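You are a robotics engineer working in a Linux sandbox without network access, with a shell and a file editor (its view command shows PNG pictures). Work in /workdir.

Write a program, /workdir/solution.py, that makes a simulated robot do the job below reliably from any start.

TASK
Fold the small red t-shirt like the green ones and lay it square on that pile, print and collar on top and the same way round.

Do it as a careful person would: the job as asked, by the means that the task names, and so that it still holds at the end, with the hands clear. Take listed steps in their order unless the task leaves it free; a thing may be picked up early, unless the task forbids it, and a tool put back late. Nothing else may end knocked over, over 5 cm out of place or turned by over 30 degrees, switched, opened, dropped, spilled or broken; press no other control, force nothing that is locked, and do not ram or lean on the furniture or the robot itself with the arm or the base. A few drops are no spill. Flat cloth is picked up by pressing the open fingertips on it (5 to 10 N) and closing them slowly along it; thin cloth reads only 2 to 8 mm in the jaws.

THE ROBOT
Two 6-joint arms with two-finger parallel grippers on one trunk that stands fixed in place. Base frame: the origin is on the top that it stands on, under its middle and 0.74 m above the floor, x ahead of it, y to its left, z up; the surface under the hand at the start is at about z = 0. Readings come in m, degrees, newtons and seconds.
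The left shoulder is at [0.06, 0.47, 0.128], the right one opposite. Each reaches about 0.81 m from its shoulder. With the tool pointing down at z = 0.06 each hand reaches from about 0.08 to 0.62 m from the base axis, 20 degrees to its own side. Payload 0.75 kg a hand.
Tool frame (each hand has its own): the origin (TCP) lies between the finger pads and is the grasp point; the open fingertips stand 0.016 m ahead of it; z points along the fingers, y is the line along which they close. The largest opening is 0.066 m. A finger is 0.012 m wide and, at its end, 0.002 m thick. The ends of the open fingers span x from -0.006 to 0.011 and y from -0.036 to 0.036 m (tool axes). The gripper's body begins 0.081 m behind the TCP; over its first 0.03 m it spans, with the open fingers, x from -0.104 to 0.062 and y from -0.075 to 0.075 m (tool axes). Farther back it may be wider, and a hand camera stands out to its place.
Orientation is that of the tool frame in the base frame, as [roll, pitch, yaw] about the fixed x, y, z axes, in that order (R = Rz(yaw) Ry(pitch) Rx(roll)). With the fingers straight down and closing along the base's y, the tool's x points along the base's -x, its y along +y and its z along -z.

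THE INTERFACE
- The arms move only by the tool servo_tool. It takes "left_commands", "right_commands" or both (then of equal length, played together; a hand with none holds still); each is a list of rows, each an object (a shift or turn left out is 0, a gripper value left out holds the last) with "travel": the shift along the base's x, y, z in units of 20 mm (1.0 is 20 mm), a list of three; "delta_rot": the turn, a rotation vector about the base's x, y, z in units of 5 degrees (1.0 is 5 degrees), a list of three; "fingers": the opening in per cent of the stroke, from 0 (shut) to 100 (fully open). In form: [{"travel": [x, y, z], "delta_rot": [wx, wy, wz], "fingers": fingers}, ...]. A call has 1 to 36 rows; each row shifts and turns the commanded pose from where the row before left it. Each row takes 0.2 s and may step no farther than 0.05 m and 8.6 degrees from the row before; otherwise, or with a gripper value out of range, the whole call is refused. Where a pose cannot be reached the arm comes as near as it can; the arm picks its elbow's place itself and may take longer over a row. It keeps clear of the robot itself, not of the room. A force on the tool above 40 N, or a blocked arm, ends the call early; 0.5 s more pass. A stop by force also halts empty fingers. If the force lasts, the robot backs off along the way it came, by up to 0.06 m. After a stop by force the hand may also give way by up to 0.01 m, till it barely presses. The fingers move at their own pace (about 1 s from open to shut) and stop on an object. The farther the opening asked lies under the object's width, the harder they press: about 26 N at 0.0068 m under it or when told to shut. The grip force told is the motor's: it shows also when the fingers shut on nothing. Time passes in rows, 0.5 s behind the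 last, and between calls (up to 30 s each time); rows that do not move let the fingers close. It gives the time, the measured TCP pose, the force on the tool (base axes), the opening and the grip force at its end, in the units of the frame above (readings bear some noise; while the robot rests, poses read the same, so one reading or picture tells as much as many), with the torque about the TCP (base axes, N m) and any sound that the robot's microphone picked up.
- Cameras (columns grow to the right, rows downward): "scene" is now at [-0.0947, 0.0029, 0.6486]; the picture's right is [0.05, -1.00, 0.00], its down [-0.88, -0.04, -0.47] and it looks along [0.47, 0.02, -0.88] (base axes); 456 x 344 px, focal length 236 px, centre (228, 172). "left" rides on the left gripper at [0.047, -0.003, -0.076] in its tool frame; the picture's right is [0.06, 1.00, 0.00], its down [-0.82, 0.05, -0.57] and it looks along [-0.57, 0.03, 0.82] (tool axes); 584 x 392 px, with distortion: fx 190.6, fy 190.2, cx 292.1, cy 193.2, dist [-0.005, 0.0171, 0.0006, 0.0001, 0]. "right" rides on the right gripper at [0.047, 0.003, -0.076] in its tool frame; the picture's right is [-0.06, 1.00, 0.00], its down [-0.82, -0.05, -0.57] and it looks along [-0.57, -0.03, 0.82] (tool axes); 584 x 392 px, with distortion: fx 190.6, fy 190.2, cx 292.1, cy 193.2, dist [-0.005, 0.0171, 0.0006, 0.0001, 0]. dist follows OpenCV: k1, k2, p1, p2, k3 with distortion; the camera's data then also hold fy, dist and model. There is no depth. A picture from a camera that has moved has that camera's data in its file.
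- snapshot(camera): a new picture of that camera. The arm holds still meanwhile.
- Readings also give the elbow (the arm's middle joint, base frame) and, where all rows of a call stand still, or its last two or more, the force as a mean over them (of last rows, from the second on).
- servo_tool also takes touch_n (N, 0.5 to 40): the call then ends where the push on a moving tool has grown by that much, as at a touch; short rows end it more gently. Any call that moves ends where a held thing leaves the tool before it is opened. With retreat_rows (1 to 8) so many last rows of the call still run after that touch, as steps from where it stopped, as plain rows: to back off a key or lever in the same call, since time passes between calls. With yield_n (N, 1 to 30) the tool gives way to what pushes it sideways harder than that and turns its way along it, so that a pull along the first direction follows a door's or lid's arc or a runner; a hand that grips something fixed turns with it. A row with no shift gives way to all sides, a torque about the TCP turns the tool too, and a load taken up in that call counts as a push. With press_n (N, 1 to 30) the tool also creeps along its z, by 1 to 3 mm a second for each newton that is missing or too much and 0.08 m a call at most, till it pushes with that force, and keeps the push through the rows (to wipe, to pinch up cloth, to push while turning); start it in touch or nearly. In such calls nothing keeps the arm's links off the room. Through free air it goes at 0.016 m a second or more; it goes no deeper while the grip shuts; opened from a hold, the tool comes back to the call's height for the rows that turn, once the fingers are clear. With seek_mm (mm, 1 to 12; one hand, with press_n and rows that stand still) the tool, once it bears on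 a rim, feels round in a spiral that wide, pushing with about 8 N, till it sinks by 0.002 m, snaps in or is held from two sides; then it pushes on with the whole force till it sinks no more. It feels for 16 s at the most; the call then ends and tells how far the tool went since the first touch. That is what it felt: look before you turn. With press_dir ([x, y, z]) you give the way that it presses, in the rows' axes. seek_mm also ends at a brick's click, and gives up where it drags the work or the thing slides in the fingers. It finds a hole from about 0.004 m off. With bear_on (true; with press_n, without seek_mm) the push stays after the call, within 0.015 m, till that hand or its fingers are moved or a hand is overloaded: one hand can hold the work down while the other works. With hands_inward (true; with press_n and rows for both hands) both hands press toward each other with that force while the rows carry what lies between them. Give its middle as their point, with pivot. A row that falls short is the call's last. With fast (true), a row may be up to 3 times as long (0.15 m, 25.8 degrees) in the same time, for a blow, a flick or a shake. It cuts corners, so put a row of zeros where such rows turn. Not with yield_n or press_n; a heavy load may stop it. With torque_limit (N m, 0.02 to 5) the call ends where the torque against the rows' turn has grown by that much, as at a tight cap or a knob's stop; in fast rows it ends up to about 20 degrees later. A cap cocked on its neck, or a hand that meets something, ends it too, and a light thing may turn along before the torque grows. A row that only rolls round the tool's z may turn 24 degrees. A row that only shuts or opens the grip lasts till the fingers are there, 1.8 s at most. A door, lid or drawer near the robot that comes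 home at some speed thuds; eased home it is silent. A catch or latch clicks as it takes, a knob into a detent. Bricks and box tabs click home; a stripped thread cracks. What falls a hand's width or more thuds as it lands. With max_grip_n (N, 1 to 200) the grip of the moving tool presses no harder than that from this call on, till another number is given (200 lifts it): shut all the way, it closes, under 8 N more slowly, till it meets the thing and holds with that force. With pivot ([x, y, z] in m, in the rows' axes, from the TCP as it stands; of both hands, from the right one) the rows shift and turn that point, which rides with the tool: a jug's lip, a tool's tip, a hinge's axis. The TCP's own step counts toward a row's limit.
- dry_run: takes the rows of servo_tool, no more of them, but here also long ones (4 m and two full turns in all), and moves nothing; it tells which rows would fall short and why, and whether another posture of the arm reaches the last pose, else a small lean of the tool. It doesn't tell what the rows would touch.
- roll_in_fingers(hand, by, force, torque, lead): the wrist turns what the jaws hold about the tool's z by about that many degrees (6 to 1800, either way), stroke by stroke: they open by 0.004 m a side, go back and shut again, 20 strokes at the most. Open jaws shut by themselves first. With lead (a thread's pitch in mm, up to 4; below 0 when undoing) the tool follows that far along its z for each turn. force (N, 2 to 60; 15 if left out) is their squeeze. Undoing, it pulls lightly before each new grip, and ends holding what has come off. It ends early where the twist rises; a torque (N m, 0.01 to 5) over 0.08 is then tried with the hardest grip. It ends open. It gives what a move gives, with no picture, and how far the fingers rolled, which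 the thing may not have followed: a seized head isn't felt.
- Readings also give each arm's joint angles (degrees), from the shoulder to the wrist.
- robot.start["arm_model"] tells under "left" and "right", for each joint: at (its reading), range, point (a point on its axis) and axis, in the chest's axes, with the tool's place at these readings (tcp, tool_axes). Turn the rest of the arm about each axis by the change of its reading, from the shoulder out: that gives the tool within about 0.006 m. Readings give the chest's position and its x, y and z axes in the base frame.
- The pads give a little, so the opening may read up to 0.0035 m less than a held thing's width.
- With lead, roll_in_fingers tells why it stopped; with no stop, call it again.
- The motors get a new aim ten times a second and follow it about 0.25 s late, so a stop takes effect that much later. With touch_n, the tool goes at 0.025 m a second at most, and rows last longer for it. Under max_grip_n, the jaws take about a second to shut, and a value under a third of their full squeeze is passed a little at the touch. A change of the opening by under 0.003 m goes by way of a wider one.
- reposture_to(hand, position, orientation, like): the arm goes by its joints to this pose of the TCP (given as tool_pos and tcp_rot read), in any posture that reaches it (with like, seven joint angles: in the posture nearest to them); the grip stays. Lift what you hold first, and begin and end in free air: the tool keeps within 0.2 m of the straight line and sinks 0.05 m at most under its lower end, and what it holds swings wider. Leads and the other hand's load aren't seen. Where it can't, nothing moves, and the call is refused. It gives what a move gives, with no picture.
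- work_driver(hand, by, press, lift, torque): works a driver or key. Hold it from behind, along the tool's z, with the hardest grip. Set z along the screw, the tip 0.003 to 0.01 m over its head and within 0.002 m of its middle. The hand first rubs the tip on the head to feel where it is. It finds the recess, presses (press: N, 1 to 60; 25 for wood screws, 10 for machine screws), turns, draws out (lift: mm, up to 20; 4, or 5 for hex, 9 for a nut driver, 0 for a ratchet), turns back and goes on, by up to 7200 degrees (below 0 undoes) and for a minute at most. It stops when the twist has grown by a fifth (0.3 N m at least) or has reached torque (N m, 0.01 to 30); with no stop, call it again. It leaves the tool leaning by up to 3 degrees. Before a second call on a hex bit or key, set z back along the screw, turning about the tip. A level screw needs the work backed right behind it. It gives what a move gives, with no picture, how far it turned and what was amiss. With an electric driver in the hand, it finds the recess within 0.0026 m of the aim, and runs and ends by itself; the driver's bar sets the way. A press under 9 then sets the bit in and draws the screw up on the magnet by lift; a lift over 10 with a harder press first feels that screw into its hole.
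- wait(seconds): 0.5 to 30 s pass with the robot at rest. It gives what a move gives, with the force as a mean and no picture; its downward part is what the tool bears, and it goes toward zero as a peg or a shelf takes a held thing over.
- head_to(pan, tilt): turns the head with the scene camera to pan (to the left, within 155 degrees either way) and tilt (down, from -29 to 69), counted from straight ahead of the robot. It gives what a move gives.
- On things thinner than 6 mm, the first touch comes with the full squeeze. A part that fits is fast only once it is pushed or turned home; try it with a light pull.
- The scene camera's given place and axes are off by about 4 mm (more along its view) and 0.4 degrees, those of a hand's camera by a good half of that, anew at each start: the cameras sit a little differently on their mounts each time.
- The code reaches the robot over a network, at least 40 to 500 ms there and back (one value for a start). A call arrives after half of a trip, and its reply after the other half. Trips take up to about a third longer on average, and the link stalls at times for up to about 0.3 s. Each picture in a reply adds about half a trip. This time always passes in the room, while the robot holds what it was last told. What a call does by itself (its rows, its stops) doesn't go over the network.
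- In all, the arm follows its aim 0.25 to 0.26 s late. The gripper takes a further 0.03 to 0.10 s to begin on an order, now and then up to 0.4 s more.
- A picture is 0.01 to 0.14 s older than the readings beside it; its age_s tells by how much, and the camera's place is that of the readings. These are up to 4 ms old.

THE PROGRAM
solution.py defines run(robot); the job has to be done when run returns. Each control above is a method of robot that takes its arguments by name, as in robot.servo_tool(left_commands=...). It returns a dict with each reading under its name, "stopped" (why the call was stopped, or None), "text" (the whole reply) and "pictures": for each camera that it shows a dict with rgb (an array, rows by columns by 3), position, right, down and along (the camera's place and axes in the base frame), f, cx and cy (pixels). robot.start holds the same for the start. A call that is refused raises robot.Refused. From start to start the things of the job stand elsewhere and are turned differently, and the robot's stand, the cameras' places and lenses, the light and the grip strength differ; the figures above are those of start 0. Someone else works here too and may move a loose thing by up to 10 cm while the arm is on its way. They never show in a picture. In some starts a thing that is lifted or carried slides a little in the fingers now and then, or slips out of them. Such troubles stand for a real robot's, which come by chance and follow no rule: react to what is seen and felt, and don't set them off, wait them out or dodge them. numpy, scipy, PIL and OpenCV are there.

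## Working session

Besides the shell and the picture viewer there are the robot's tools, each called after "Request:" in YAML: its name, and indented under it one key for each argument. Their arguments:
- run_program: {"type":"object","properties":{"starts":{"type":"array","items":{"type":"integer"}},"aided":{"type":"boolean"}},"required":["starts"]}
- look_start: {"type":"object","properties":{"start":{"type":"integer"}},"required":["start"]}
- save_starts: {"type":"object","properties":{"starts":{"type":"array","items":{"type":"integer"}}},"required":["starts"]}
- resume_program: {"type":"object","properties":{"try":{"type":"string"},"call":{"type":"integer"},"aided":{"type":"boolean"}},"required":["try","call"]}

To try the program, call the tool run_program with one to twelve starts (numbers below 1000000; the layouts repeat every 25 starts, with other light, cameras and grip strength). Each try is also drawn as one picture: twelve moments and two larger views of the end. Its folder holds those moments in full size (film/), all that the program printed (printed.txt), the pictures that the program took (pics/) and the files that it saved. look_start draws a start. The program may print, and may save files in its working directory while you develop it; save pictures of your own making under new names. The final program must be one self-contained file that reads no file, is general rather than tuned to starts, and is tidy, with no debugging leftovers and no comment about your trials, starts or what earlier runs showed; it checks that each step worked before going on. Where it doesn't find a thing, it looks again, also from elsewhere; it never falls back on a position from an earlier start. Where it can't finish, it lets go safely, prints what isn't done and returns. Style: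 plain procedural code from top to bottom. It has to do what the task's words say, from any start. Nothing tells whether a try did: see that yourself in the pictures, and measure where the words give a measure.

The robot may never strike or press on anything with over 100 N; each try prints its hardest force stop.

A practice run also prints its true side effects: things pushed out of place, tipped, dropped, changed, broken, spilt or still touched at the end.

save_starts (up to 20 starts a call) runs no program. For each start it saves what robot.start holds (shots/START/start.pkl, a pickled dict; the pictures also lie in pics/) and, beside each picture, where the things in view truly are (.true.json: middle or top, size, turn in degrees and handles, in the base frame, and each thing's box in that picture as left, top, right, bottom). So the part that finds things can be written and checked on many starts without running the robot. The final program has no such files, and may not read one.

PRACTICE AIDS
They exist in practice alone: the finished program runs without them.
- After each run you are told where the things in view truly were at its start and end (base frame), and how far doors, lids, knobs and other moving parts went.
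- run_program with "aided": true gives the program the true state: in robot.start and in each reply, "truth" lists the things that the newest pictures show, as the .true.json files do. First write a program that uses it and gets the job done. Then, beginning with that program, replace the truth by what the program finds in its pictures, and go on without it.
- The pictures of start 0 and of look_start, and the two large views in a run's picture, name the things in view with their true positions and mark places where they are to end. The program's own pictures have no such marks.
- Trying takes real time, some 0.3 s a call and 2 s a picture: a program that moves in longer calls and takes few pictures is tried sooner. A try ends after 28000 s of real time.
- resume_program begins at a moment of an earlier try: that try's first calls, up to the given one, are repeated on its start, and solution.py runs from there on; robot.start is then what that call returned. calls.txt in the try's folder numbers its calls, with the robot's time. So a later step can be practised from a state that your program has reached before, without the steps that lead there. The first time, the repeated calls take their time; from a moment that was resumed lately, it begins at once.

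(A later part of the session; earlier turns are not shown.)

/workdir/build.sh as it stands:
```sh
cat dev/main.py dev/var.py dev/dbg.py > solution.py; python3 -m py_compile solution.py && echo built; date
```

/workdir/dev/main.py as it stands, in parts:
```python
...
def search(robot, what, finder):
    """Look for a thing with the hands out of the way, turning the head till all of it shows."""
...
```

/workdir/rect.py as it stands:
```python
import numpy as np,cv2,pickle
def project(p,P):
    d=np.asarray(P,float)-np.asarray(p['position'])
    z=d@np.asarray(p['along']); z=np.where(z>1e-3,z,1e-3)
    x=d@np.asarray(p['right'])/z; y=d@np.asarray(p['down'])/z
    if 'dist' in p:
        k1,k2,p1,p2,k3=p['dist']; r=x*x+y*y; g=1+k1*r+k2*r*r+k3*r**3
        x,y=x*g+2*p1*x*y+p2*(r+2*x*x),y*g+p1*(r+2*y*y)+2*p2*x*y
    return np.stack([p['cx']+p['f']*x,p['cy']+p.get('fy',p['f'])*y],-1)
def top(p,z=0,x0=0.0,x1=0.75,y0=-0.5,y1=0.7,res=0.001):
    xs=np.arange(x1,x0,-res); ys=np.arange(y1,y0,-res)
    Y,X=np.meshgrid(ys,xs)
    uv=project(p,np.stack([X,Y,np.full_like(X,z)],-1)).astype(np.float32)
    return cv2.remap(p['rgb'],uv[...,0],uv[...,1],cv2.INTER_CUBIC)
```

```bash
cd /workdir && cat rv.py; cat dev/exp.py; cat dev/var.py; cat runs/028_start176/log.txt; cat runs/029_start200/log.txt; cat runs/028_start176/calls.txt | tail -40
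```

```text
# rv.py cols run start:call,call ... [box=x0,x1,y0,y1,z]; 'p' = parked scene pictures, 'h' = hand pictures
import sys,pickle,cv2,numpy as np
from rect import *
n=int(sys.argv[1]); run=sys.argv[2]; box=[0.05,0.68,-0.32,0.38,0.004]; ims=[]; W=1600//n; crop=None
for a in sys.argv[3:]:
    if a.startswith('box='): box=[float(x) for x in a[4:].split(',')]; continue
    if a.startswith('crop='): crop=[int(x) for x in a[5:].split(',')]; continue
    if a.startswith('run='): run=a[4:]; continue
    s,cs=a.split(':'); R=pickle.load(open(f'runs/{run}_start{s}/rec.pkl','rb'))
    sel=[]
    for c in cs.split(','):
        if c[0]=='p': 
            q=[r for r in R if r[1]=='scene' and r[3]['left_tool_pos'][2]>0.27 and r[3]['right_tool_pos'][2]>0.27]
            sel+=q if c=='p' else [q[int(c[1:])]] if -len(q)<=int(c[1:])<len(q) else [None]
        elif c[0]=='-': sel.append(R[int(c)])
        else: sel+=[r for r in R if r[0]==int(c)]
    for r in sel:
        H=int(W*(box[1]-box[0])/(box[3]-box[2]))
        if r is None: ims.append(np.zeros((H,W,3),np.uint8)); continue
        if r[1]=='scene' and crop: i=r[2]['rgb'][crop[2]:crop[3],crop[0]:crop[1]]
        elif r[1]=='scene': i=top(r[2],box[4],*box[:4],res=(box[3]-box[2])/W)
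        else: 
            w=min(292,int(196*W/H)); i=r[2]['rgb'][:,292-w:292+w]
        i=cv2.resize(np.clip(i[:,:,::-1]*1.25,0,255).astype(np.uint8),(W,H),interpolation=cv2.INTER_CUBIC)
        cv2.putText(i,f's{s} #{r[0]} {r[1]}',(5,16),0,0.5,(0,255,255),1); ims.append(i)
while len(ims)%n: ims.append(ims[0]*0)
cv2.imwrite('/workdir/pics/m.png',np.vstack([np.hstack(ims[i:i+n]) for i in range(0,len(ims),n)]))
_move=move
def move(robot, paths, **k):
    if len(next(iter(paths.values())))==14 and not k:
        for i in range(0,14,2):
            ok=_move(robot,{h:p[i:i+2] for h,p in paths.items()}); take_picture(robot,'scene'); log('ARC')
        return ok
    return _move(robot,paths,**k)
def run(robot):
    state["reading"] = robot.start
    state["shoulder"] = {h: np.array([0.06,0.47*s,0.128]) for h,s in SIDE.items()}
    state.update({hand: measured(hand) for hand in SIDE})
    fold_end(robot, heading(np.pi), 0.213)


P={}
def variant(robot):
    k=int(os.getcwd().split('start')[-1])%25
    P.update(apart=[0.007,0.011][k%2],rows=[12,24][k//2%2],tight=0.008,nudge=[6,9,13][k%3])
    log('variant',k,P)
def brief(n,d):
    log(n.upper(),d['middle'][:2].round(3),'ang %.1f'%np.degrees(bearing(d['along'])),{k:round(float(v),3) for k,v in d.items() if np.ndim(v)==0 and k not in('height','top')})
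def inspect(robot,pack):
    c=pack['middle']; f=pack['along']
    tip=at_height(c,0.30)+0.02*f
    goal=(tip,within_reach('left',tip,leaned(pointing_down(f),f,-6)))
    move(robot,{'left':route('left',state['left'],goal,0.066)}); take_picture(robot,'left')
    park(robot)
/workdir/runs/028_start176
#1 snapshot t=None real=361 scene
STRIP [0.383 0.004] ang -178.4 {'length': 0.452, 'width': 0.179}
#2 servo_tool t=105.5 real=365 | l n=18 tip [622 150  68] lag [-7  3 -2] F [-6.5, 3.0, 0.2] w 50.6 | r n=18 tip [ 641 -125   58] lag [ -2  -3 -12] F [-8.9, -3.9, -0.3] w 50.2
#3 snapshot t=None real=366 scene
shirt strays 0.0
#4 snapshot t=None real=367 left
hand_error left [15.8  5.8  5.4] [-1.  -1.7  0. ] 0.9
#5 snapshot t=None real=368 right
hand_error right [11.2 -6.3  1.3] [0.6 0.3 1.2] 1.0
#6 servo_tool t=110.1 real=374 | l n=18 tip [382 418 299] lag [ 2 -2 -1] F [4.3, -0.3, 1.5] w 50.6 | r n=18 tip [ 383 -418  292] lag [ 3  2 -8] F [1.9, 0.4, 0.8] w 50.2
#7 reposture_to t=110.9 real=374 | l n=0 tip [381 419 297] lag [ 1 -1 -3] F [1.6, -0.2, 2.8] w 50.6
#8 reposture_to t=111.6 real=376 | r n=0 tip [ 383 -419  292] lag [ 3  1 -8] F [4.5, 1.7, 3.8] w 50.2
#9 snapshot t=None real=377 scene
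STRIP [0.383 0.004] ang -178.4 {'length': 0.452, 'width': 0.179}
#10 servo_tool t=116.0 real=382 | l n=18 tip [176  74  74] lag [-1  0  0] F [0.0, -0.6, 1.8] w 41.6 | r n=18 tip [174 -73  75] lag [-1  1  1] F [0.9, 0.7, 1.7] w 40.3
#11 snapshot t=None real=383 scene
shirt strays 0.0
#12 snapshot t=None real=384 left
hand_error left [ 9.  -7.  -7.9] [-1.7 -4.4 -0.8] 0.93
#13 snapshot t=None real=385 right
hand_error right [12.3 -3.  -2.6] [-0.4 -1.2  1.9] 1.0
#14 servo_tool t=118.2 real=392 | l n=6 tip [177  77   6] lag [ 0 -1 -1] F [0.4, -0.7, 2.3] w 41.6 | r n=6 tip [171 -67   7] lag [-1  0 -2] F [1.1, 0.9, 3.2] w 40.3
#15 servo_tool t=119.0 real=401 | l n=1 tip [177  77   5] lag [0 0 1] F [0.0, 0.6, 10.1] w 41.6 | r n=1 tip [171 -67   7] lag [-1  0  1] F [-1.3, -3.5, 16.4] w 40.9
#16 servo_tool t=126.4 real=462 | l n=10 tip [178  75   6] lag [ 1 -2  4] F [-0.4, -0.4, 11.6] w 2.9 | r n=10 tip [173 -65   7] lag [1 2 3] F [0.1, -1.9, 9.7] w 6.5
PINCH [2.9, 6.5] of [41, 40] 0
#17 snapshot t=None real=464 scene
track [-0.005 -0.     0.   ] [-0.011 -0.001 -0.011] 118 1.0
radius 0.205
change left [ 6.8 12.8 10.2] [ 9.  -7.  -4.8]
radius 0.209
change right [-1.5 -3.2  7.4] [12.7 -3.1 -6.1]
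#18 servo_tool t=128.0 real=476 | l n=2 tip [196  81  40] lag [ -2   5 -15] F [0.2, -0.6, -2.4] w 2.5 | r n=2 tip [189 -73  43] lag [ -4  -5 -15] F [-0.4, 1.2, -2.3] w 3.2
#19 snapshot t=None real=477 scene
ARC
#20 servo_tool t=129.1 real=484 | l n=2 tip [253  81  89] lag [-1  6 -6] F [-2.2, 3.0, -0.9] w 2.5 | r n=2 tip [250 -74  92] lag [-1 -4 -7] F [-2.6, -3.8, -1.5] w 3.2
#21 snapshot t=None real=485 scene
ARC
#22 servo_tool t=130.3 real=493 | l n=3 tip [332  75 110] lag [-3  2 -6] F [-3.6, 4.1, -1.0] w 2.5 | r n=3 tip [333 -74 112] lag [ -3  -2 -10] F [-3.8, -3.9, -1.9] w 3.2
#23 snapshot t=None real=495 scene
ARC
#24 servo_tool t=131.8 real=504 | l n=4 tip [423  76 108] lag [-1  4 -7] F [-6.9, 6.1, -2.0] w 2.5 | r n=4 tip [427 -74 112] lag [-3 -1 -8] F [-7.0, -5.5, -2.0] w 3.2
#25 snapshot t=None real=505 scene
ARC
#26 servo_tool t=133.1 real=513 | l n=3 tip [504  76  83] lag [-1  4 -8] F [-5.6, 3.7, -0.4] w 2.5 | r n=3 tip [511 -76  91] lag [-2 -2 -6] F [-0.8, 0.8, 0.9] w 3.2
#27 snapshot t=None real=514 scene
ARC
#28 servo_tool t=134.2 real=521 | l n=2 tip [558  73  39] lag [ -2   3 -13] F [-8.1, 4.4, -0.4] w 2.5 | r n=2 tip [568 -75  44] lag [ -3  -3 -13] F [-8.0, -4.1, -0.7] w 3.2
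#29 snapshot t=None real=522 scene
ARC
#30 servo_tool t=135.4 real=530 | l n=2 tip [577  69  15] lag [-3 -1 -5] F [-8.4, 4.0, 5.8] w 2.5 | r n=2 tip [589 -68  21] lag [-3  4 -4] F [1.8, 1.8, 3.2] w 3.4
#31 snapshot t=None real=532 scene
ARC
#32 snapshot t=None real=533 scene
#33 servo_tool t=138.1 real=553 | l n=7 tip [577 105  46] lag [  1   3 -26] F [9.3, -4.7, -0.6] w 30.4 | r n=7 tip [ 580 -103   52] lag [ -3  -1 -24] F [8.7, 4.5, -0.3] w 30.2
#34 servo_tool t=142.3 real=558 | l n=18 tip [384 417 294] lag [ 4 -3 -6] F [2.0, 0.3, -0.9] w 30.4 | r n=18 tip [ 383 -415  294] lag [ 3  5 -6] F [5.2, 1.0, 3.6] w 30.2
#35 reposture_to t=143.1 real=558 | l n=0 tip [383 418 293] lag [ 3 -2 -7] F [5.0, -0.8, 3.7] w 30.4
#36 reposture_to t=143.8 real=560 | r n=0 tip [ 383 -419  293] lag [ 3  1 -7] F [4.9, 0.6, 3.3] w 30.2
#37 snapshot t=None real=560 scene
STRIP [0.513 0.001] ang -171.4 {'length': 0.222, 'width': 0.193}
/workdir/runs/029_start200
#1 snapshot t=None real=297 scene
STRIP [0.374 0.001] ang 177.3 {'length': 0.454, 'width': 0.178}
#2 servo_tool t=104.0 real=300 | l n=18 tip [633 125  69] lag [ 1  3 -1] F [0.8, -0.6, 2.0] w 50.0 | r n=18 tip [ 613 -148   67] lag [-6 -5 -3] F [-7.2, -2.9, -1.3] w 50.3
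#3 snapshot t=None real=301 scene
shirt strays 0.0
#4 snapshot t=None real=301 left
hand_error left [13.3 -3.2 10.5] [-1.9 -2.1 -6.7] 0.91
#5 snapshot t=None real=302 right
hand_error right [ 9.  -1.6  1.8] [ 0.7 -0.1 -0.7] 0.96
#6 servo_tool t=108.7 real=305 | l n=18 tip [385 417 296] lag [ 5 -3 -4] F [4.9, -0.4, 2.7] w 50.0 | r n=18 tip [ 381 -419  300] lag [1 1 0] F [4.1, 0.4, 2.4] w 50.3
#7 reposture_to t=109.5 real=306 | l n=0 tip [383 418 294] lag [ 3 -2 -6] F [2.8, -1.1, 2.2] w 50.0
#8 reposture_to t=110.3 real=307 | r n=0 tip [ 380 -419  298] lag [ 0  1 -2] F [-0.7, -0.8, 0.3] w 50.3
#9 snapshot t=None real=308 scene
STRIP [0.374 0.001] ang 177.4 {'length': 0.454, 'width': 0.179}
#10 servo_tool t=114.6 real=311 | l n=18 tip [169  84  74] lag [0 2 0] F [0.4, 0.7, 1.3] w 44.2 | r n=18 tip [163 -61  72] lag [ 0  0 -2] F [-0.5, 0.1, 1.7] w 40.1
#11 snapshot t=None real=311 scene
shirt strays 0.0
#12 snapshot t=None real=312 left
hand_error left [-4.5 -2.7 -4.7] [ 1.7 -3.5  0.5] 0.95
#13 snapshot t=None real=313 right
hand_error right [19.7 -4.8 -7.5] [-0.3 -1.9 -0.3] 1.0
#14 servo_tool t=116.9 real=318 | l n=6 tip [181  82   9] lag [-1  1  0] F [-0.1, -0.5, 1.7] w 44.2 | r n=6 tip [152 -53   9] lag [0 0 0] F [-0.6, -0.9, 2.3] w 40.1
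#15 servo_tool t=117.7 real=323 | l n=1 tip [180  83   5] lag [-1  1  0] F [-0.4, -1.2, 2.3] w 44.2 | r n=1 tip [152 -53   4] lag [ 0  0 -1] F [0.0, 0.7, 3.1] w 40.1
#16 servo_tool t=118.4 real=328 | l n=1 tip [181  83   2] lag [-1  1  0] F [0.1, -0.3, 3.0] w 44.2 | r n=1 tip [152 -53   4] lag [0 0 2] F [-0.9, -1.7, 13.1] w 40.5
#17 servo_tool t=119.2 real=332 | l n=1 tip [180  82   1] lag [-1  1  2] F [0.4, 1.4, 12.7] w 44.2
#18 servo_tool t=126.6 real=388 | l n=10 tip [183  80   2] lag [ 2 -2  5] F [-0.4, 2.6, 11.4] w 3.4 | r n=10 tip [156 -50   4] lag [4 3 5] F [0.4, -2.8, 10.4] w 3.4
PINCH [3.4, 3.4] of [44, 40] 0
#19 snapshot t=None real=390 scene
track [-0.005  0.     0.   ] [-0.012  0.001  0.008] 129 1.0
radius 0.205
change left [16.6  0.1 11.1] [-3.3 -3.2 -0.6]
radius 0.204
change right [-10.8   3.1   4.9] [19.8 -4.7 -3.1]
#20 servo_tool t=127.8 real=399 | l n=2 tip [199  85  38] lag [ -4   6 -13] F [0.5, -2.6, -3.3] w 3.1 | r n=2 tip [175 -60  40] lag [ -2  -5 -14] F [-0.2, 2.5, -2.5] w 3.1
#21 snapshot t=None real=400 scene
ARC
#22 servo_tool t=128.9 real=408 | l n=2 tip [255  79  86] lag [-2  2 -5] F [-1.5, 1.1, -0.7] w 3.1 | r n=2 tip [234 -63  85] lag [-1 -2 -9] F [-0.8, 0.8, -0.8] w 3.1
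#23 snapshot t=None real=410 scene
ARC
#24 servo_tool t=130.3 real=420 | l n=3 tip [332  75 107] lag [-4  0 -6] F [-4.2, 2.7, -0.7] w 3.1 | r n=3 tip [315 -68 111] lag [-4  0 -6] F [-2.5, -2.5, -0.6] w 3.1
#25 snapshot t=None real=421 scene
ARC
#26 servo_tool t=131.8 real=430 | l n=4 tip [418  70 104] lag [-5 -1 -7] F [-5.3, 3.5, -2.2] w 3.1 | r n=4 tip [407 -75 109] lag [-4  1 -7] F [-4.0, -3.3, -0.6] w 3.1
#27 snapshot t=None real=432 scene
ARC
#28 servo_tool t=132.9 real=439 | l n=2 tip [495  65  82] lag [-7 -4 -5] F [0.4, -1.1, 1.6] w 3.1 | r n=2 tip [490 -83  87] lag [-5 -1 -7] F [-4.2, -2.2, -1.8] w 3.1
#29 snapshot t=None real=440 scene
ARC
#30 servo_tool t=134.0 real=449 | l n=2 tip [548  65  37] lag [ -9  -1 -10] F [-7.1, 4.1, -0.2] w 3.1 | r n=2 tip [547 -84  46] lag [-6  1 -9] F [-6.9, -2.6, -0.4] w 3.1
#31 snapshot t=None real=450 scene
ARC
#32 servo_tool t=135.7 real=464 | l n=2 tip [568  62  11] lag [-9 -3 -4] F [-7.9, 4.0, 3.4] w 3.1 | r n=2 tip [570 -83  19] lag [-4  3 -5] F [-7.3, -2.9, 1.8] w 3.4
#33 snapshot t=None real=466 scene
ARC
#34 snapshot t=None real=468 scene
#35 servo_tool t=142.9 real=511 | l n=7 tip [572  99  43] lag [ -1   2 -24] F [9.4, -4.9, -0.9] w 30.3 | r n=7 tip [ 570 -115   53] lag [ -1  -1 -25] F [7.7, 3.3, -0.6] w 30.3
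#36 servo_tool t=147.1 real=516 | l n=18 tip [385 418 294] lag [ 5 -2 -6] F [3.2, -0.2, 1.9] w 30.3 | r n=18 tip [ 385 -418  292] lag [ 5  2 -8] F [4.0, 0.8, 2.0] w 30.3
#37 reposture_to t=147.9 real=518 | l n=0 tip [384 419 292] lag [ 4 -1 -8] F [5.7, -0.7, 1.7] w 30.3
#38 reposture_to t=148.7 real=518 | r n=0 tip [ 384 -419  292] lag [ 4  1 -8] F [3.8, 0.8, 2.3] w 30.3
#39 snapshot t=None real=519 scene
STRIP [ 0.495 -0.003] ang 175.8 {'length': 0.221, 'width': 0.193}
59 99.6 s servo_tool
60 100.3 s reposture_to
61 101.1 s reposture_to
62 101.2 s snapshot
63 105.5 s servo_tool
64 105.6 s snapshot
65 105.7 s snapshot
66 105.8 s snapshot
67 110.1 s servo_tool
68 110.9 s reposture_to
69 111.6 s reposture_to
70 111.7 s snapshot
71 116.0 s servo_tool
72 116.1 s snapshot
73 116.2 s snapshot
74 116.3 s snapshot
75 118.2 s servo_tool
76 119.0 s servo_tool
77 126.4 s servo_tool
78 126.4 s snapshot
79 128.0 s servo_tool
80 128.1 s snapshot
81 129.1 s servo_tool
82 129.1 s snapshot
83 130.3 s servo_tool
84 130.4 s snapshot
85 131.8 s servo_tool
86 131.8 s snapshot
87 133.1 s servo_tool
88 133.2 s snapshot
89 134.2 s servo_tool
90 134.2 s snapshot
91 135.4 s servo_tool
92 135.4 s snapshot
93 135.5 s snapshot
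94 138.1 s servo_tool
95 142.3 s servo_tool
96 143.1 s reposture_to
97 143.8 s reposture_to
98 143.9 s snapshot
```

```bash
cd /workdir && python3 rv.py 5 028 176:9,17,19,21,23,25,27,29,31,37 run=029 200:9,19,21,23,25,27,29,31,33,39 box=0.1,0.7,-0.25,0.25,0.01
```

```text
(no output)
```

View /workdir/pics/m.png

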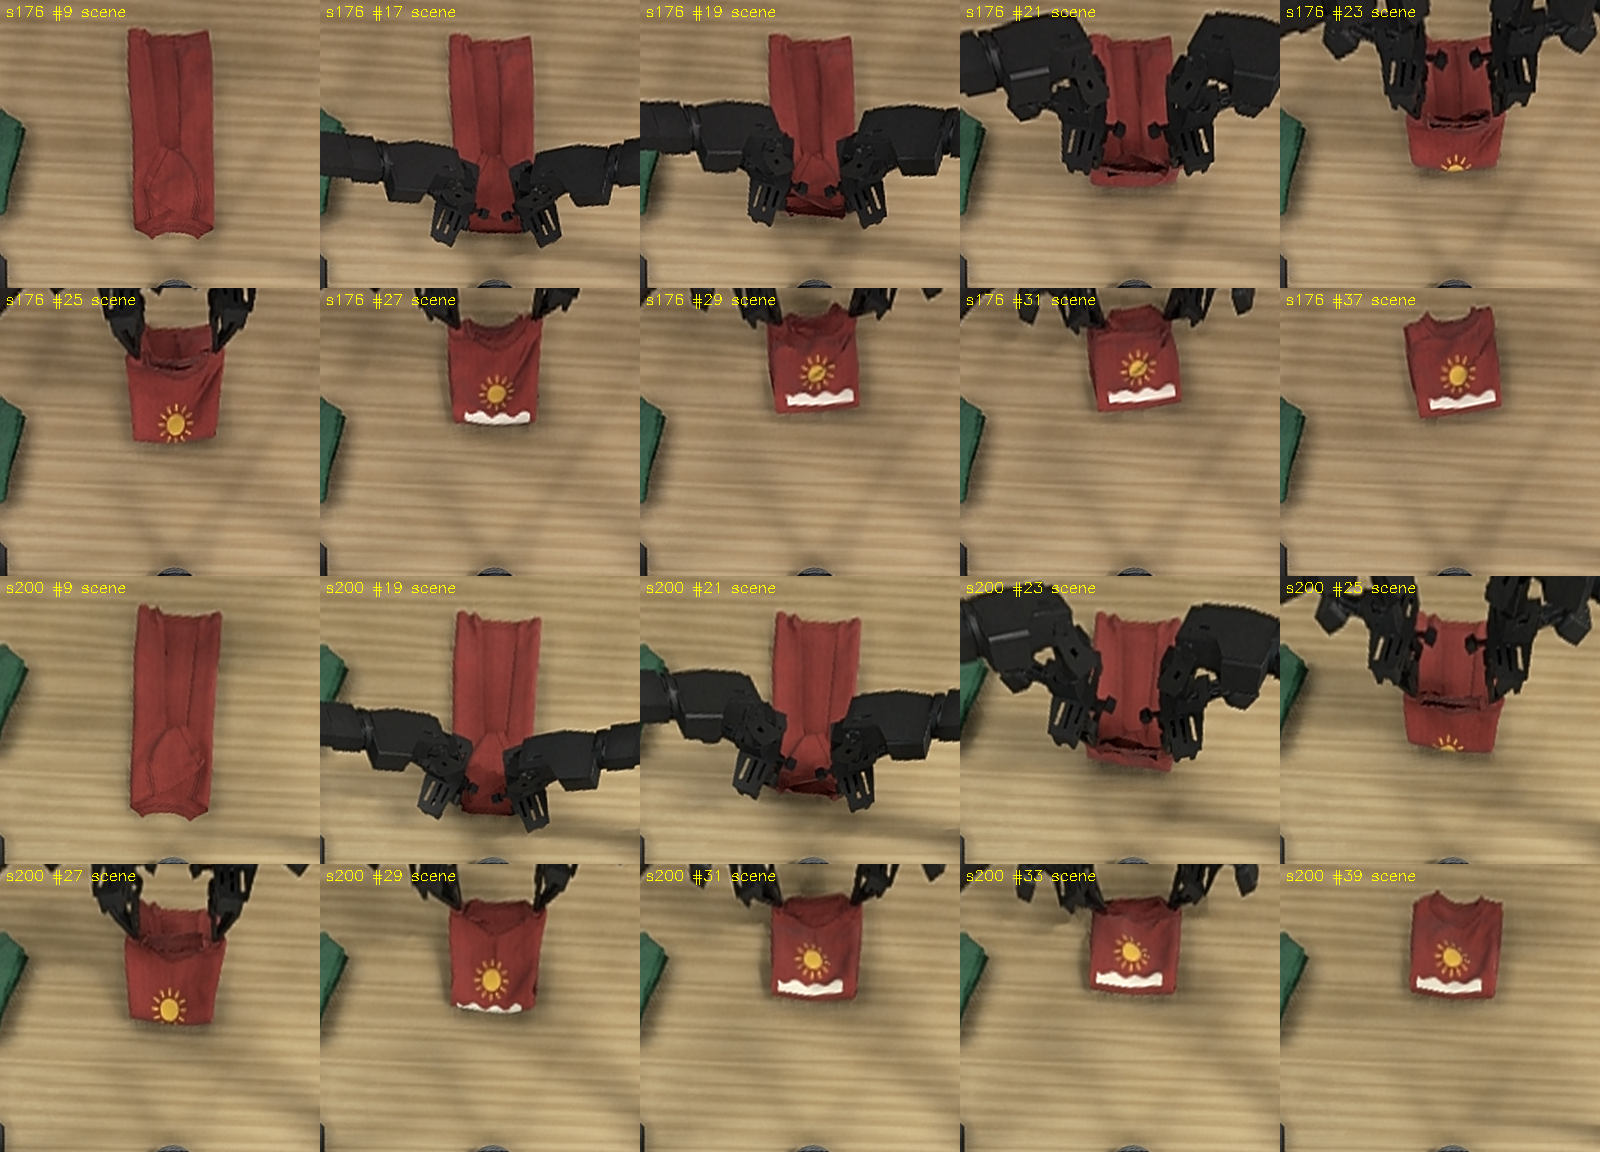

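```bash
cd /workdir && sh build.sh && cat off.py && python3 off.py 020 021 022 023 025 027 2>&1 | tail -90; cat iv.py; cat iv2.py
```

```text
built
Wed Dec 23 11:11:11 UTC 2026
# off.py RUNS: true sideways offset of hem against neck (+ = lower half left), and what the picture before release tells
import os,sys,re,glob,pickle,cv2,numpy as np
os.chdir('/tmp/m_start1'); sys.path.insert(0,'/workdir')
import solution as S
class Rb:
    def snapshot(s,camera): return {'pictures':{camera:s.p}}
rb=Rb()
def wb(p): rb.p=p; return S.take_picture(rb,'x')
red=lambda r:[t for t in r[4] if 'red' in t['name']][0]
def lat(r,c): t=red(r); return (np.mean(t['own_corners'][:2],0)-t['neck'])@c
vec=lambda s:np.array([*map(float,s.split())])
D=[]
for run in sys.argv[1:]:
  for d in sorted(glob.glob(f'/workdir/runs/{run}_start*')):
    L=open(d+'/log.txt').read().split('\n'); R={r[0]:r for r in pickle.load(open(d+'/rec.pkl','rb'))}
    if not any(l.startswith('END') for l in L): continue
    num=lambda l:int(l.split()[0][1:]); i=max(k for k,l in enumerate(L) if l.startswith('radius'))
    j=max(k for k in range(i) if L[k].startswith('STRIP')); n0=num(L[j-1]); n1,n2=[num(l) for l in L[i:] if ' snapshot ' in l][:2]
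    npin=[num(l) for l in L[:i] if ' snapshot ' in l][-1]
    e=min(k for k,l in enumerate(L) if l.startswith('END')); n3=[num(l) for l in L[:e] if 'snapshot' in l][-1]
    st=S.rectangle(S.red_patch(wb(R[n0][2]),0.005),S.heading(0)); pk=S.folded_shirt(wb(R[n2][2]),S.heading(0),0); en=S.folded_shirt(wb(R[n3][2]),S.heading(-0.15),0.042)
    b=lat(R[n0],st['across']); o1=lat(R[n2],pk['across'])-b; o2=lat(R[n3],en['across'])-b
    pre=S.rectangle(S.red_patch(wb(R[n1][2]),0.012),st['along'])
    he=[vec(l.split('[')[1].split(']')[0])/1e3 for l in L[:i] if l.startswith('hand_error')][-2:]
    ch=[vec(l.split('[')[1].split(']')[0])/1e3 for l in L if l.startswith('change')][-2:] or [0,0]
    S.state['reading']=R[npin][3]; g=np.mean([(S.measured(h)[0]+x-st['middle'])@st['across'] for h,x in zip(S.SIDE,he)])
    S.state['reading']=R[n1][3]; hm=np.mean([S.measured(h)[0]+x+y for h,x,y in zip(S.SIDE,he,ch)],0)
    f1=(pre['middle']-hm)@pre['across']+g; f2=np.degrees(S.angle_between(st['along'],pre['along']))
    rim=pre['outline']-pre['middle']; u,v=rim@pre['along'],rim@pre['across']; k=(u<0)&(np.abs(v)<0.07); f3=-np.degrees(np.polyfit(v[k],u[k],1)[0])
    p=wb(R[n1][2]); r_,g_,b_=cv2.split(p['rgb']); pr=S.print_on(p,S.redness(p),pre,0.028); f4=(pre['middle']-pr)@pre['across']
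    D.append([o1*1e3,o2*1e3,f1*1e3,f2,f3,f4*1e3])
    if run==sys.argv[-1]: print(d[-12:],np.round(D[-1],1))
  A=np.array(D[-12:]); print(run,'fold %.1f sd %.1f | end %.1f sd %.1f'%(A[:,0].mean(),A[:,0].std(),A[:,1].mean(),A[:,1].std()))
D=np.array(D); print(np.corrcoef(D.T)[:2].round(2))
for cols in ([2],[3],[4],[5],[3,4],[2,3],[2,3,4],[2,3,4,5]):
    X=np.c_[D[:,cols],np.ones(len(D))]; w=np.linalg.lstsq(X,D[:,0],rcond=None)[0]; print(cols,w.round(2),'res',(X@w-D[:,0]).std().round(1))
print('end vs fold',np.polyfit(D[:,0],D[:,1],1).round(2),(D[:,1]-np.polyval(np.polyfit(D[:,0],D[:,1],1),D[:,0])).std().round(1))
020 fold 1.5 sd 3.7 | end -5.0 sd 4.1
021 fold 1.5 sd 3.7 | end -5.0 sd 4.1
022 fold 1.5 sd 3.7 | end -5.0 sd 4.1
023 fold 1.5 sd 3.7 | end -5.0 sd 4.1
025 fold 7.4 sd 7.0 | end 2.0 sd 8.4
027_start176 [24.5 17.4 13.7  8.   0.2  8.8]
027_start178 [18.   6.7  4.9  1.  -0.9  3.3]
027_start179 [ 5.9  3.   0.9  3.4 -0.6 -4.2]
027_start180 [ 3.4 -0.7  2.1  0.9 -1.3 -0.1]
027_start184 [11.7 10.1  5.3  0.2 -1.1  2.5]
027_start185 [23.  10.7  4.1 -1.4  0.6  6.5]
027_start200 [ -1.7 -15.5  -1.5 -13.3   4.6  -1.9]
027_start202 [15.2  8.7  8.   4.8  5.8  7.3]
027_start206 [ 0.4 -7.1 -0.3  1.5 -2.4 -1.3]
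027_start207 [ -6.2 -15.3   1.9  -0.4   1.5  -7. ]
027_start208 [10.1  6.7  7.6 -1.  -1.6  9.5]
027_start211 [11.7  7.2  4.   2.2  0.5  1. ]
027 fold 9.7 sd 9.2 | end 2.6 sd 9.9
[[ 1.    0.94  0.61  0.44 -0.19  0.66]
 [ 0.94  1.    0.59  0.49 -0.28  0.62]]
[2] [1.02 2.42] res 6.3
[3] [0.86 5.95] res 7.1
[4] [-0.69  6.53] res 7.7
[5] [1.12 4.72] res 5.9
[3, 4] [ 0.81 -0.31  6.06] res 7.0
[2, 3] [0.86 0.45 2.83] res 6.0
[2, 3, 4] [ 0.9   0.34 -0.57  2.87] res 5.9
[2, 3, 4, 5] [ 0.49  0.35 -0.29  0.73  3.3 ] res 5.3
end vs fold [ 1.03 -6.56] 2.9
# iv.py cols RUN [starts]: last left-hand picture (inspection), rectified from above
import sys,glob,pickle,cv2,numpy as np
n=int(sys.argv[1]); ims=[]; W=1600//n; S=0.30
for run in sys.argv[2].split(','):
 for d in sorted(glob.glob(f'runs/{run}_start*'),key=lambda s:int(s.split('start')[-1])):
    s=d.split('start')[-1]
    if len(sys.argv)>3 and s not in sys.argv[3:]: continue
    R=pickle.load(open(d+'/rec.pkl','rb')); p=[r for r in R if r[1]=='left'][-1][2]
    K=np.array([[p['f'],0,p['cx']],[0,p['fy'],p['cy']],[0,0,1]]); M=np.array([p['right'],p['down'],p['along']]); o=np.array(p['position'])
    f=p['rgb'].astype(float); m=np.argwhere((f[...,0]-2*f[...,1]+np.minimum(f[...,1],f[...,2]))/(f[...,0]+15)>0.3)[:,::-1]
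    ray=np.c_[(m-K[:2,2])/p['f'],np.ones(len(m))]@M; q=o+ray*(0.06-o[2])/ray[:,2:]; c=np.percentile(q,[1,99],axis=0).mean(0)
    gc=np.array([*M[0][:2],0]); gc/=np.linalg.norm(gc); gc*=np.sign(gc[1]); ga=np.cross(gc,[0,0,1])
    t=np.linspace(S/2,-S/2,W); P=(c+t[:,None,None]*ga+t[None,:,None]*gc-o)@M.T
    uv=(P[...,:2]/P[...,2:]*p['f']+K[:2,2]).astype(np.float32); i=cv2.remap(p['rgb'],uv,None,cv2.INTER_CUBIC)[:,:,::-1]
    i=np.clip(i*(190/np.percentile(i[...,2],75)),0,255).astype(np.uint8); cv2.putText(i,'s'+s,(5,16),0,0.5,(255,0,0),1); ims.append(i)
while len(ims)%n: ims.append(ims[0]*0)
cv2.imwrite('/workdir/pics/m.png',np.vstack([np.hstack(ims[i:i+n]) for i in range(0,len(ims),n)]))
# iv2.py cols RUN starts: every inspection picture, rectified from above
import sys,glob,pickle,cv2,numpy as np
n=int(sys.argv[1]); ims=[]; W=380; S=0.30
for s in sys.argv[3:]:
  d=f'runs/{sys.argv[2]}_start{s}'
  R=pickle.load(open(d+'/rec.pkl','rb'))
  L=[r for r in R if r[1]=='left' and r[3]['left_tool_pos'][2]>0.25]
  for r in L:
    p=r[2]
    K=np.array([[p['f'],0,p['cx']],[0,p['fy'],p['cy']],[0,0,1]]); M=np.array([p['right'],p['down'],p['along']]); o=np.array(p['position'])
    f=p['rgb'].astype(float); m=np.argwhere((f[...,0]-2*f[...,1]+np.minimum(f[...,1],f[...,2]))/(f[...,0]+15)>0.3)[:,::-1]
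    ray=np.c_[(m-K[:2,2])/p['f'],np.ones(len(m))]@M; q=o+ray*(0.06-o[2])/ray[:,2:]; c=np.percentile(q,[1,99],axis=0).mean(0)
    gc=np.array([*M[0][:2],0]); gc/=np.linalg.norm(gc); gc*=np.sign(gc[1]); ga=np.cross(gc,[0,0,1])
    t=np.linspace(S/2,-S/2,W); P=(c+t[:,None,None]*ga+t[None,:,None]*gc-o)@M.T
    uv=(P[...,:2]/P[...,2:]*p['f']+K[:2,2]).astype(np.float32); i=cv2.remap(p['rgb'],uv,None,cv2.INTER_CUBIC)[:,:,::-1]
    i=np.clip(i*(190/np.percentile(i[...,2],75)),0,255).astype(np.uint8); cv2.putText(i,'s%s #%d'%(s,r[0]),(5,16),0,0.5,(255,0,0),1); ims.append(i)
  while len(ims)%n: ims.append(ims[0]*0)
cv2.imwrite('/workdir/pics/m.png',np.vstack([np.hstack(ims[i:i+n]) for i in range(0,len(ims),n)]))
```

```bash
cd /workdir && ls dev; ls runs | sed 's/_.*//' | uniq -c | tr '\n' ' '; ls runs/020_start*/ | head -20; ls -d runs/020*; ls -d runs/019* runs/018* runs/017* | tr '\n' ' '
```

```text
base.py
base_v8.py
dbg.py
e1.py
e2.py
exp.py
exp_head.py
fold.py
fold_v2.py
fold_v3.py
fold_v4.py
fold_v5.py
fold_v6.py
fold_v7.py
fold_v8.py
lib0.py
main.py
main_025.py
main_027.py
main_before_final.py
t_flip.py
var.py
      1 002       1 003       4 004       9 005      12 006      12 007       1 008       1 009       1 010       1 011      12 012      12 013      12 014      12 015       1 016       1 017      12 018      12 019      12 020       1 021       1 022       1 023      12 024      12 025      12 026      12 027       1 028       1 029 runs/020_start125/:
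calls.txt
film
film.png
log.txt
pics
printed.txt
rec.pkl
solution.py

runs/020_start126/:
calls.txt
film
film.png
log.txt
pics
printed.txt
rec.pkl
solution.py

runs/020_start125
runs/020_start126
runs/020_start127
runs/020_start128
runs/020_start129
runs/020_start130
runs/020_start131
runs/020_start132
runs/020_start133
runs/020_start134
runs/020_start135
runs/020_start136
runs/017_start50 runs/018_start75 runs/018_start76 runs/018_start77 runs/018_start78 runs/018_start79 runs/018_start80 runs/018_start81 runs/018_start82 runs/018_start83 runs/018_start84 runs/018_start85 runs/018_start86 runs/019_start100 runs/019_start101 runs/019_start102 runs/019_start103 runs/019_start104 runs/019_start105 runs/019_start106 runs/019_start107 runs/019_start108 runs/019_start109 runs/019_start110 runs/019_start111 
```

```bash
cd /workdir && python3 - <<'E'
import re
def fn(p,names):
    s=open(p).read()
    out=''
    for n in names:
        m=re.search(r'^def '+n+r'\(.*?(?=^def |^# ---)',s,re.S|re.M)
        if m: out+=m.group(0)
    return out
for r in ('018_start75','019_start100','020_start125'):
    open(f'/tmp/{r}.txt','w').write(fn(f'runs/{r}/solution.py',['close_on_cloth','pinch','carried','fold_over','shoulder_grips','fold_end']))
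open('/tmp/now.txt','w').write(fn('dev/main.py',['close_on_cloth','pinch','carried','fold_over','shoulder_grips','fold_end']))
E
diff /tmp/020_start125.txt /tmp/now.txt | grep -v 'DEV$'; python3 off.py 018 019 020 2>&1 | head -16; grep -n -A3 'arc = ' /tmp/018_start75.txt /tmp/019_start100.txt; grep -n 'pinch(robot, strip' /tmp/018_start75.txt /tmp/019_start100.txt
```

```text
40c40
<         errors[hand], twist = found
---
>         errors[hand], twist = at_height(found[0], 0), found[1]
52c52,60
< def fold_over(robot, patch, grips, errors, crease, out, arc, drift):
---
> def carried(turn, grip, out, arc, t):
>     """The tool's orientation when it has gone this part of a fold's arc."""
>     facing = grip_at(grip[0], out, grip[2])[2]
>     swivel = arc["swivel"] * angle_between(grip[1], out)
>     tip_in = arc["tip_in"] + max(0, np.degrees(np.arcsin((yawed(swivel) * turn).apply(UP) @ facing)) - 4)
>     return leaned(leaned(yawed(t * swivel) * turn, facing, -t * tip_in), out, t * arc["trail"])
> 
> 
> def fold_over(robot, patch, grips, errors, crease, out, arc):
65,67c73,75
<         facing = grip_at(tip, out, grips[hand][2])[2]
<         swivel = arc["swivel"] * angle_between(grips[hand][1], out)
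<         tip_in = arc["tip_in"] + max(0, np.degrees(np.arcsin((yawed(swivel) * turn).apply(UP) @ facing)) - 4)
---
>         drift = arc["drift"].get(hand, 0) * np.cross(UP, out)
>         change = arc["landing"].get(hand, error) - error
70c78,79
<             point = foot + radius * np.cos(t * np.pi) * out + min(1, 1.5 * t) * drift.get(hand, 0)
---
>             point = foot + radius * np.cos(t * np.pi) * out + min(1, 1.5 * t) * drift
>             point -= np.sin(t * np.pi / 2) ** 2 * change
72,73c81
<             pose = leaned(leaned(yawed(t * swivel) * turn, facing, -t * tip_in), out, t * arc["trail"])
<             paths[hand].append((point, within_reach(hand, point, pose), None))
---
>             paths[hand].append((point, within_reach(hand, point, carried(turn, grips[hand], out, arc, t)), None))
79c87
---
97c105,106
<     arc = {"rise": 0.57, "end_height": 0.026, "trail": 20, "tip_in": 10, "swivel": 1.6}
---
>     arc = {"rise": 0.57, "end_height": 0.026, "trail": 20, "tip_in": 10, "swivel": 1.6,
>            "drift": {"left": -0.001, "right": 0.017}, "landing": None}
99c108
<     for _ in range(10):
---
>     for _ in range(12):
105a115
>         crease = middle + (strip["length"] / 2 - length - 0.034) * along
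110a121,122
>         elif arc["landing"] is None:
>             arc["landing"] = landing_errors(robot, strip, shoulder_grips(strip), crease, along, arc)
116,118c128
<                 drift = {hand: (0.004 - P["apart"] * side) * strip["across"] for hand, side in SIDE.items()}
<                 crease = middle + (strip["length"] / 2 - length - 0.034) * along
<                 fold_over(robot, strip, grips, errors, crease, along, arc, drift)
---
>                 fold_over(robot, strip, grips, errors, crease, along, arc)
018 fold 2.0 sd 3.6 | end -4.8 sd 4.8
019 fold 0.5 sd 8.0 | end -6.0 sd 10.3
020_start125 [-2.9 -5.6 -2.9 -7.2  2.3  0.4]
020_start127 [ 7.7 -3.8 10.4  1.1  0.8  5.7]
020_start128 [ -4.4 -15.3  -2.    0.5  -0.7  -2.4]
020_start129 [-2.  -9.3  0.4  2.   0.9 -4. ]
020_start130 [ 6.2 -0.6 -6.   4.4 -5.3  4.2]
020_start131 [-0.8 -4.6  1.4 -2.5  0.6 -1.1]
020_start132 [ 5.7 -0.1  1.7 -0.1 -1.3 -0.1]
020_start133 [ 1.6 -2.5  0.1  1.6 -1.6  2.8]
020_start134 [ 1.4 -6.3  6.4  1.3  0.4  5.4]
020_start135 [ 2.1 -4.  -0.8 -1.4  0.4  4. ]
020_start136 [ 2.2 -3.3  7.8  3.   0.9  1.9]
020 fold 1.9 sd 3.8 | end -4.5 sd 4.4
[[ 1.    0.84  0.35 -0.14 -0.15  0.11]
 [ 0.84  1.    0.23 -0.27 -0.02  0.19]]
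```

```bash
cd /workdir && for d in runs/027_start*; do echo $d $(grep -E '^change' $d/log.txt | tail -2 | tr '\n' ' ') $(grep PINCH $d/log.txt | grep -E '\[[0-9.]+, [0-9.]+\] of' | tail -1) $(grep -E '^radius' $d/log.txt | tail -2| tr '\n' ' '); done; python3 off.py 019 | head -13;  python3 off.py 025 | head -13; python3 off.py 026 | head -13; python3 off.py 018 | head -13; grep -c landing runs/025_start175/solution.py
```

```text
runs/027_start176 change left [ 8. 12.6 9.4] [ 8.2 -7.3 -4.9] change right [-1.8 -4.2 8.1] [12.1 -3.1 -6.1] PINCH [5.9, 3.6] of [42, 40] 0 radius 0.202 radius 0.208
runs/027_start178 change left [ 5. 1. -1.4] [-0.3 3.3 -1.9] change right [5.1 0.7 9.7] [-0.7 5.9 -2. ] PINCH [4.6, 3.2] of [42, 39] 0 radius 0.194 radius 0.197
runs/027_start179 change left [-0.9 -9.6 2. ] [ 5.8 11.2 -3.5] change right [-2.2 13.1 7.3] [ 0. -11.6 -1.8] PINCH [4.7, 5.0] of [40, 39] 0 radius 0.209 radius 0.206
runs/027_start180 change left [11.3 8.4 4.2] [ 3. -0.4 -2.3] change right [ 14.6 -16.1 3.5] [ 6.4 18.4 -1.9] PINCH [3.6, 3.0] of [44, 42] 0.4 radius 0.214 radius 0.214
runs/027_start184 change left [8. 0.4 7.3] [ 8.7 -3. -2.8] change right [10.6 5.2 -6.5] [ 4.4 0.5 -1.9] PINCH [2.5, 6.8] of [42, 41] 0 radius 0.213 radius 0.204
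runs/027_start185 change left [ 2.5 -2.9 2.7] [-6.1 2.2 -0.6] change right [-4.8 17.1 0.9] [ 7. -13.5 -2.1] PINCH [5.3, 2.9] of [39, 40] 0 radius 0.201 radius 0.2
runs/027_start200 change left [ 4.8 -20.6 12.9] [-1.7 -1.8 -0.7] change right [-10.9 3.4 4.7] [19.7 -4.4 -3.3] PINCH [3.1, 3.4] of [44, 40] 0 radius 0.202 radius 0.202
runs/027_start202 change left [ 5.7 -2.6 -9.4] [13.7 8.6 -4. ] change right [-2.3 8.4 2.7] [13.1 -2.4 -2.1] PINCH [2.0, 3.2] of [40, 40] 0 radius 0.207 radius 0.201
runs/027_start206 change left [15.9 -3.5 -9.9] [-4.6 5.2 -0.2] change right [6.4 1. 3.9] [-2.2 0.6 -1.7] PINCH [2.4, 2.7] of [41, 41] 0 radius 0.208 radius 0.213
runs/027_start207 change left [ 4.8 0.7 -4.8] [ 3.5 3.1 -1. ] change right [-0.1 -4.3 4.2] [ 7. 2.7 -3.2] PINCH [2.2, 2.0] of [42, 42] 0 radius 0.214 radius 0.216
runs/027_start208 change left [-4.8 -6.4 8.4] [-0.2 10.2 -2.3] change right [-3.2 5.6 -6.6] [ 4.7 0.2 -3.4] PINCH [3.1, 2.3] of [40, 46] 0 radius 0.206 radius 0.215
runs/027_start211 change left [ 4.4 -3.8 0.9] [-7.6 8.5 -1.1] change right [3.1 5.2 7. ] [-4.6 -0.7 -1.7] PINCH [3.3, 4.2] of [39, 41] 0 radius 0.21 radius 0.205
019_start100 [ -8.1 -20.5  -1.7  -4.9  13.4  -1. ]
019_start101 [ -0.6 -12.5   7.7   1.9  -5.8   3. ]
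019_start102 [-3.7 -7.   6.5  3.5  3.1  6.1]
019_start103 [ -4.  -14.7   0.1   5.3  -6.   -0.9]
019_start104 [ -4.  -13.   -0.3   0.3   0.8  -5.5]
019_start105 [ 14.   14.2  -1.6 -10.8   1.3  -5.2]
019_start106 [-11.4 -13.   -0.6   1.2  -2.1  -0.9]
019_start107 [ -3.7 -14.3  -2.1   2.4  -0.2  -4.6]
019_start108 [13.7  8.2  4.1  2.  -0.4  7.4]
019_start109 [ 9.5  4.6  6.4 -1.7  0.6  0.9]
019_start110 [-2.2 -5.6 -1.9 -5.8 -0.5  2.2]
019_start111 [ 6.5  1.9  2.5  1.7 -1.3 -1.3]
019 fold 0.5 sd 8.0 | end -6.0 sd 10.3
025_start175 [ 3.1 -2.7  4.9 -5.5  0.6  0.9]
025_start176 [11.5  5.3 12.7  4.2 -0.8  3.1]
025_start177 [10.9  6.8 12.9  4.5  1.3  8.7]
025_start178 [ 4.2  0.5  3.6  3.6 -0.5 -0.9]
025_start179 [ -6.2 -14.9   1.2   0.9   3.8 -11.3]
025_start180 [ 4.4 -0.7  0.3 -0.2  1.8 -1.8]
025_start181 [ 8.6  4.5  4.1 -1.2  0.  -6.4]
025_start182 [ 1.5 -6.9 -0.5 -0.7  6.   1.9]
025_start183 [15.  10.1  2.7 -2.  -1.5  0.9]
025_start184 [23.  20.2  9.8  7.9 -0.8  6.2]
025_start185 [ 6.4 -0.   9.1 -5.7 -1.4  4.1]
025_start186 [ 6.7  1.2  6.7  0.9 -1.3  3.9]
025 fold 7.4 sd 7.0 | end 2.0 sd 8.4
026_start175 [15.1 10.   4.4 -0.9  2.4 -2.1]
026_start176 [28.8 19.9 15.4  9.2 -0.6  3.9]
026_start177 [ 2.6  2.9  2.2 -0.1  1.4  7.2]
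026_start178 [9.2 2.2 2.3 0.2 0.6 2.4]
026_start179 [13.1  3.2  6.9  9.  -0.  -4.2]
026_start180 [12.5  6.2  0.9 -0.4  0.4 -0.5]
026_start181 [ 6.2  1.2  2.8 -0.6  1.  -1.9]
026_start182 [ -3.  -10.    0.5   1.3  -1.6  -0.7]
026_start183 [14.7 11.   8.6 -0.8  0.3  1.7]
026_start184 [19.5 14.2  5.6  0.4 -1.3  4. ]
026_start185 [11.3 -0.6 10.2 -0.5 -2.   0.7]
026_start186 [11.6  3.6  4.5  5.1 -1.2  4. ]
026 fold 11.8 sd 7.7 | end 5.3 sd 7.4
/018_start75 [ 3.9 -6.4  1.7 -2.2 -1.4 -3.7]
/018_start76 [ 4.9 -2.3  4.3 -2.6  3.7 -0. ]
/018_start77 [ 0.6 -1.5 -0.1 -3.2 11.6  1.3]
/018_start78 [ 2.7 -4.  -4.4 -3.7  3.8  2.1]
/018_start79 [  1.1 -13.7   1.2   0.6  -1.9  -6.5]
/018_start80 [ 0.  -1.6  4.6 -0.8 -0.3 -4.5]
/018_start81 [ 7.3 -5.1  7.7 -3.  -0.2 -8.8]
/018_start82 [ 2.4 -3.5  0.2  2.7 -5.2 -1.3]
/018_start83 [6.9 6.5 7.1 0.5 1.4 0.5]
/018_start84 [ 1.9 -7.7  1.8  2.3 -4.2  8. ]
/018_start85 [-6.5 -7.6 -1.2 -1.5  2.5  2.4]
/018_start86 [-1.2 -9.9 -2.8  0.1 -0.6  0.4]
018 fold 2.0 sd 3.6 | end -4.8 sd 4.8
0
```

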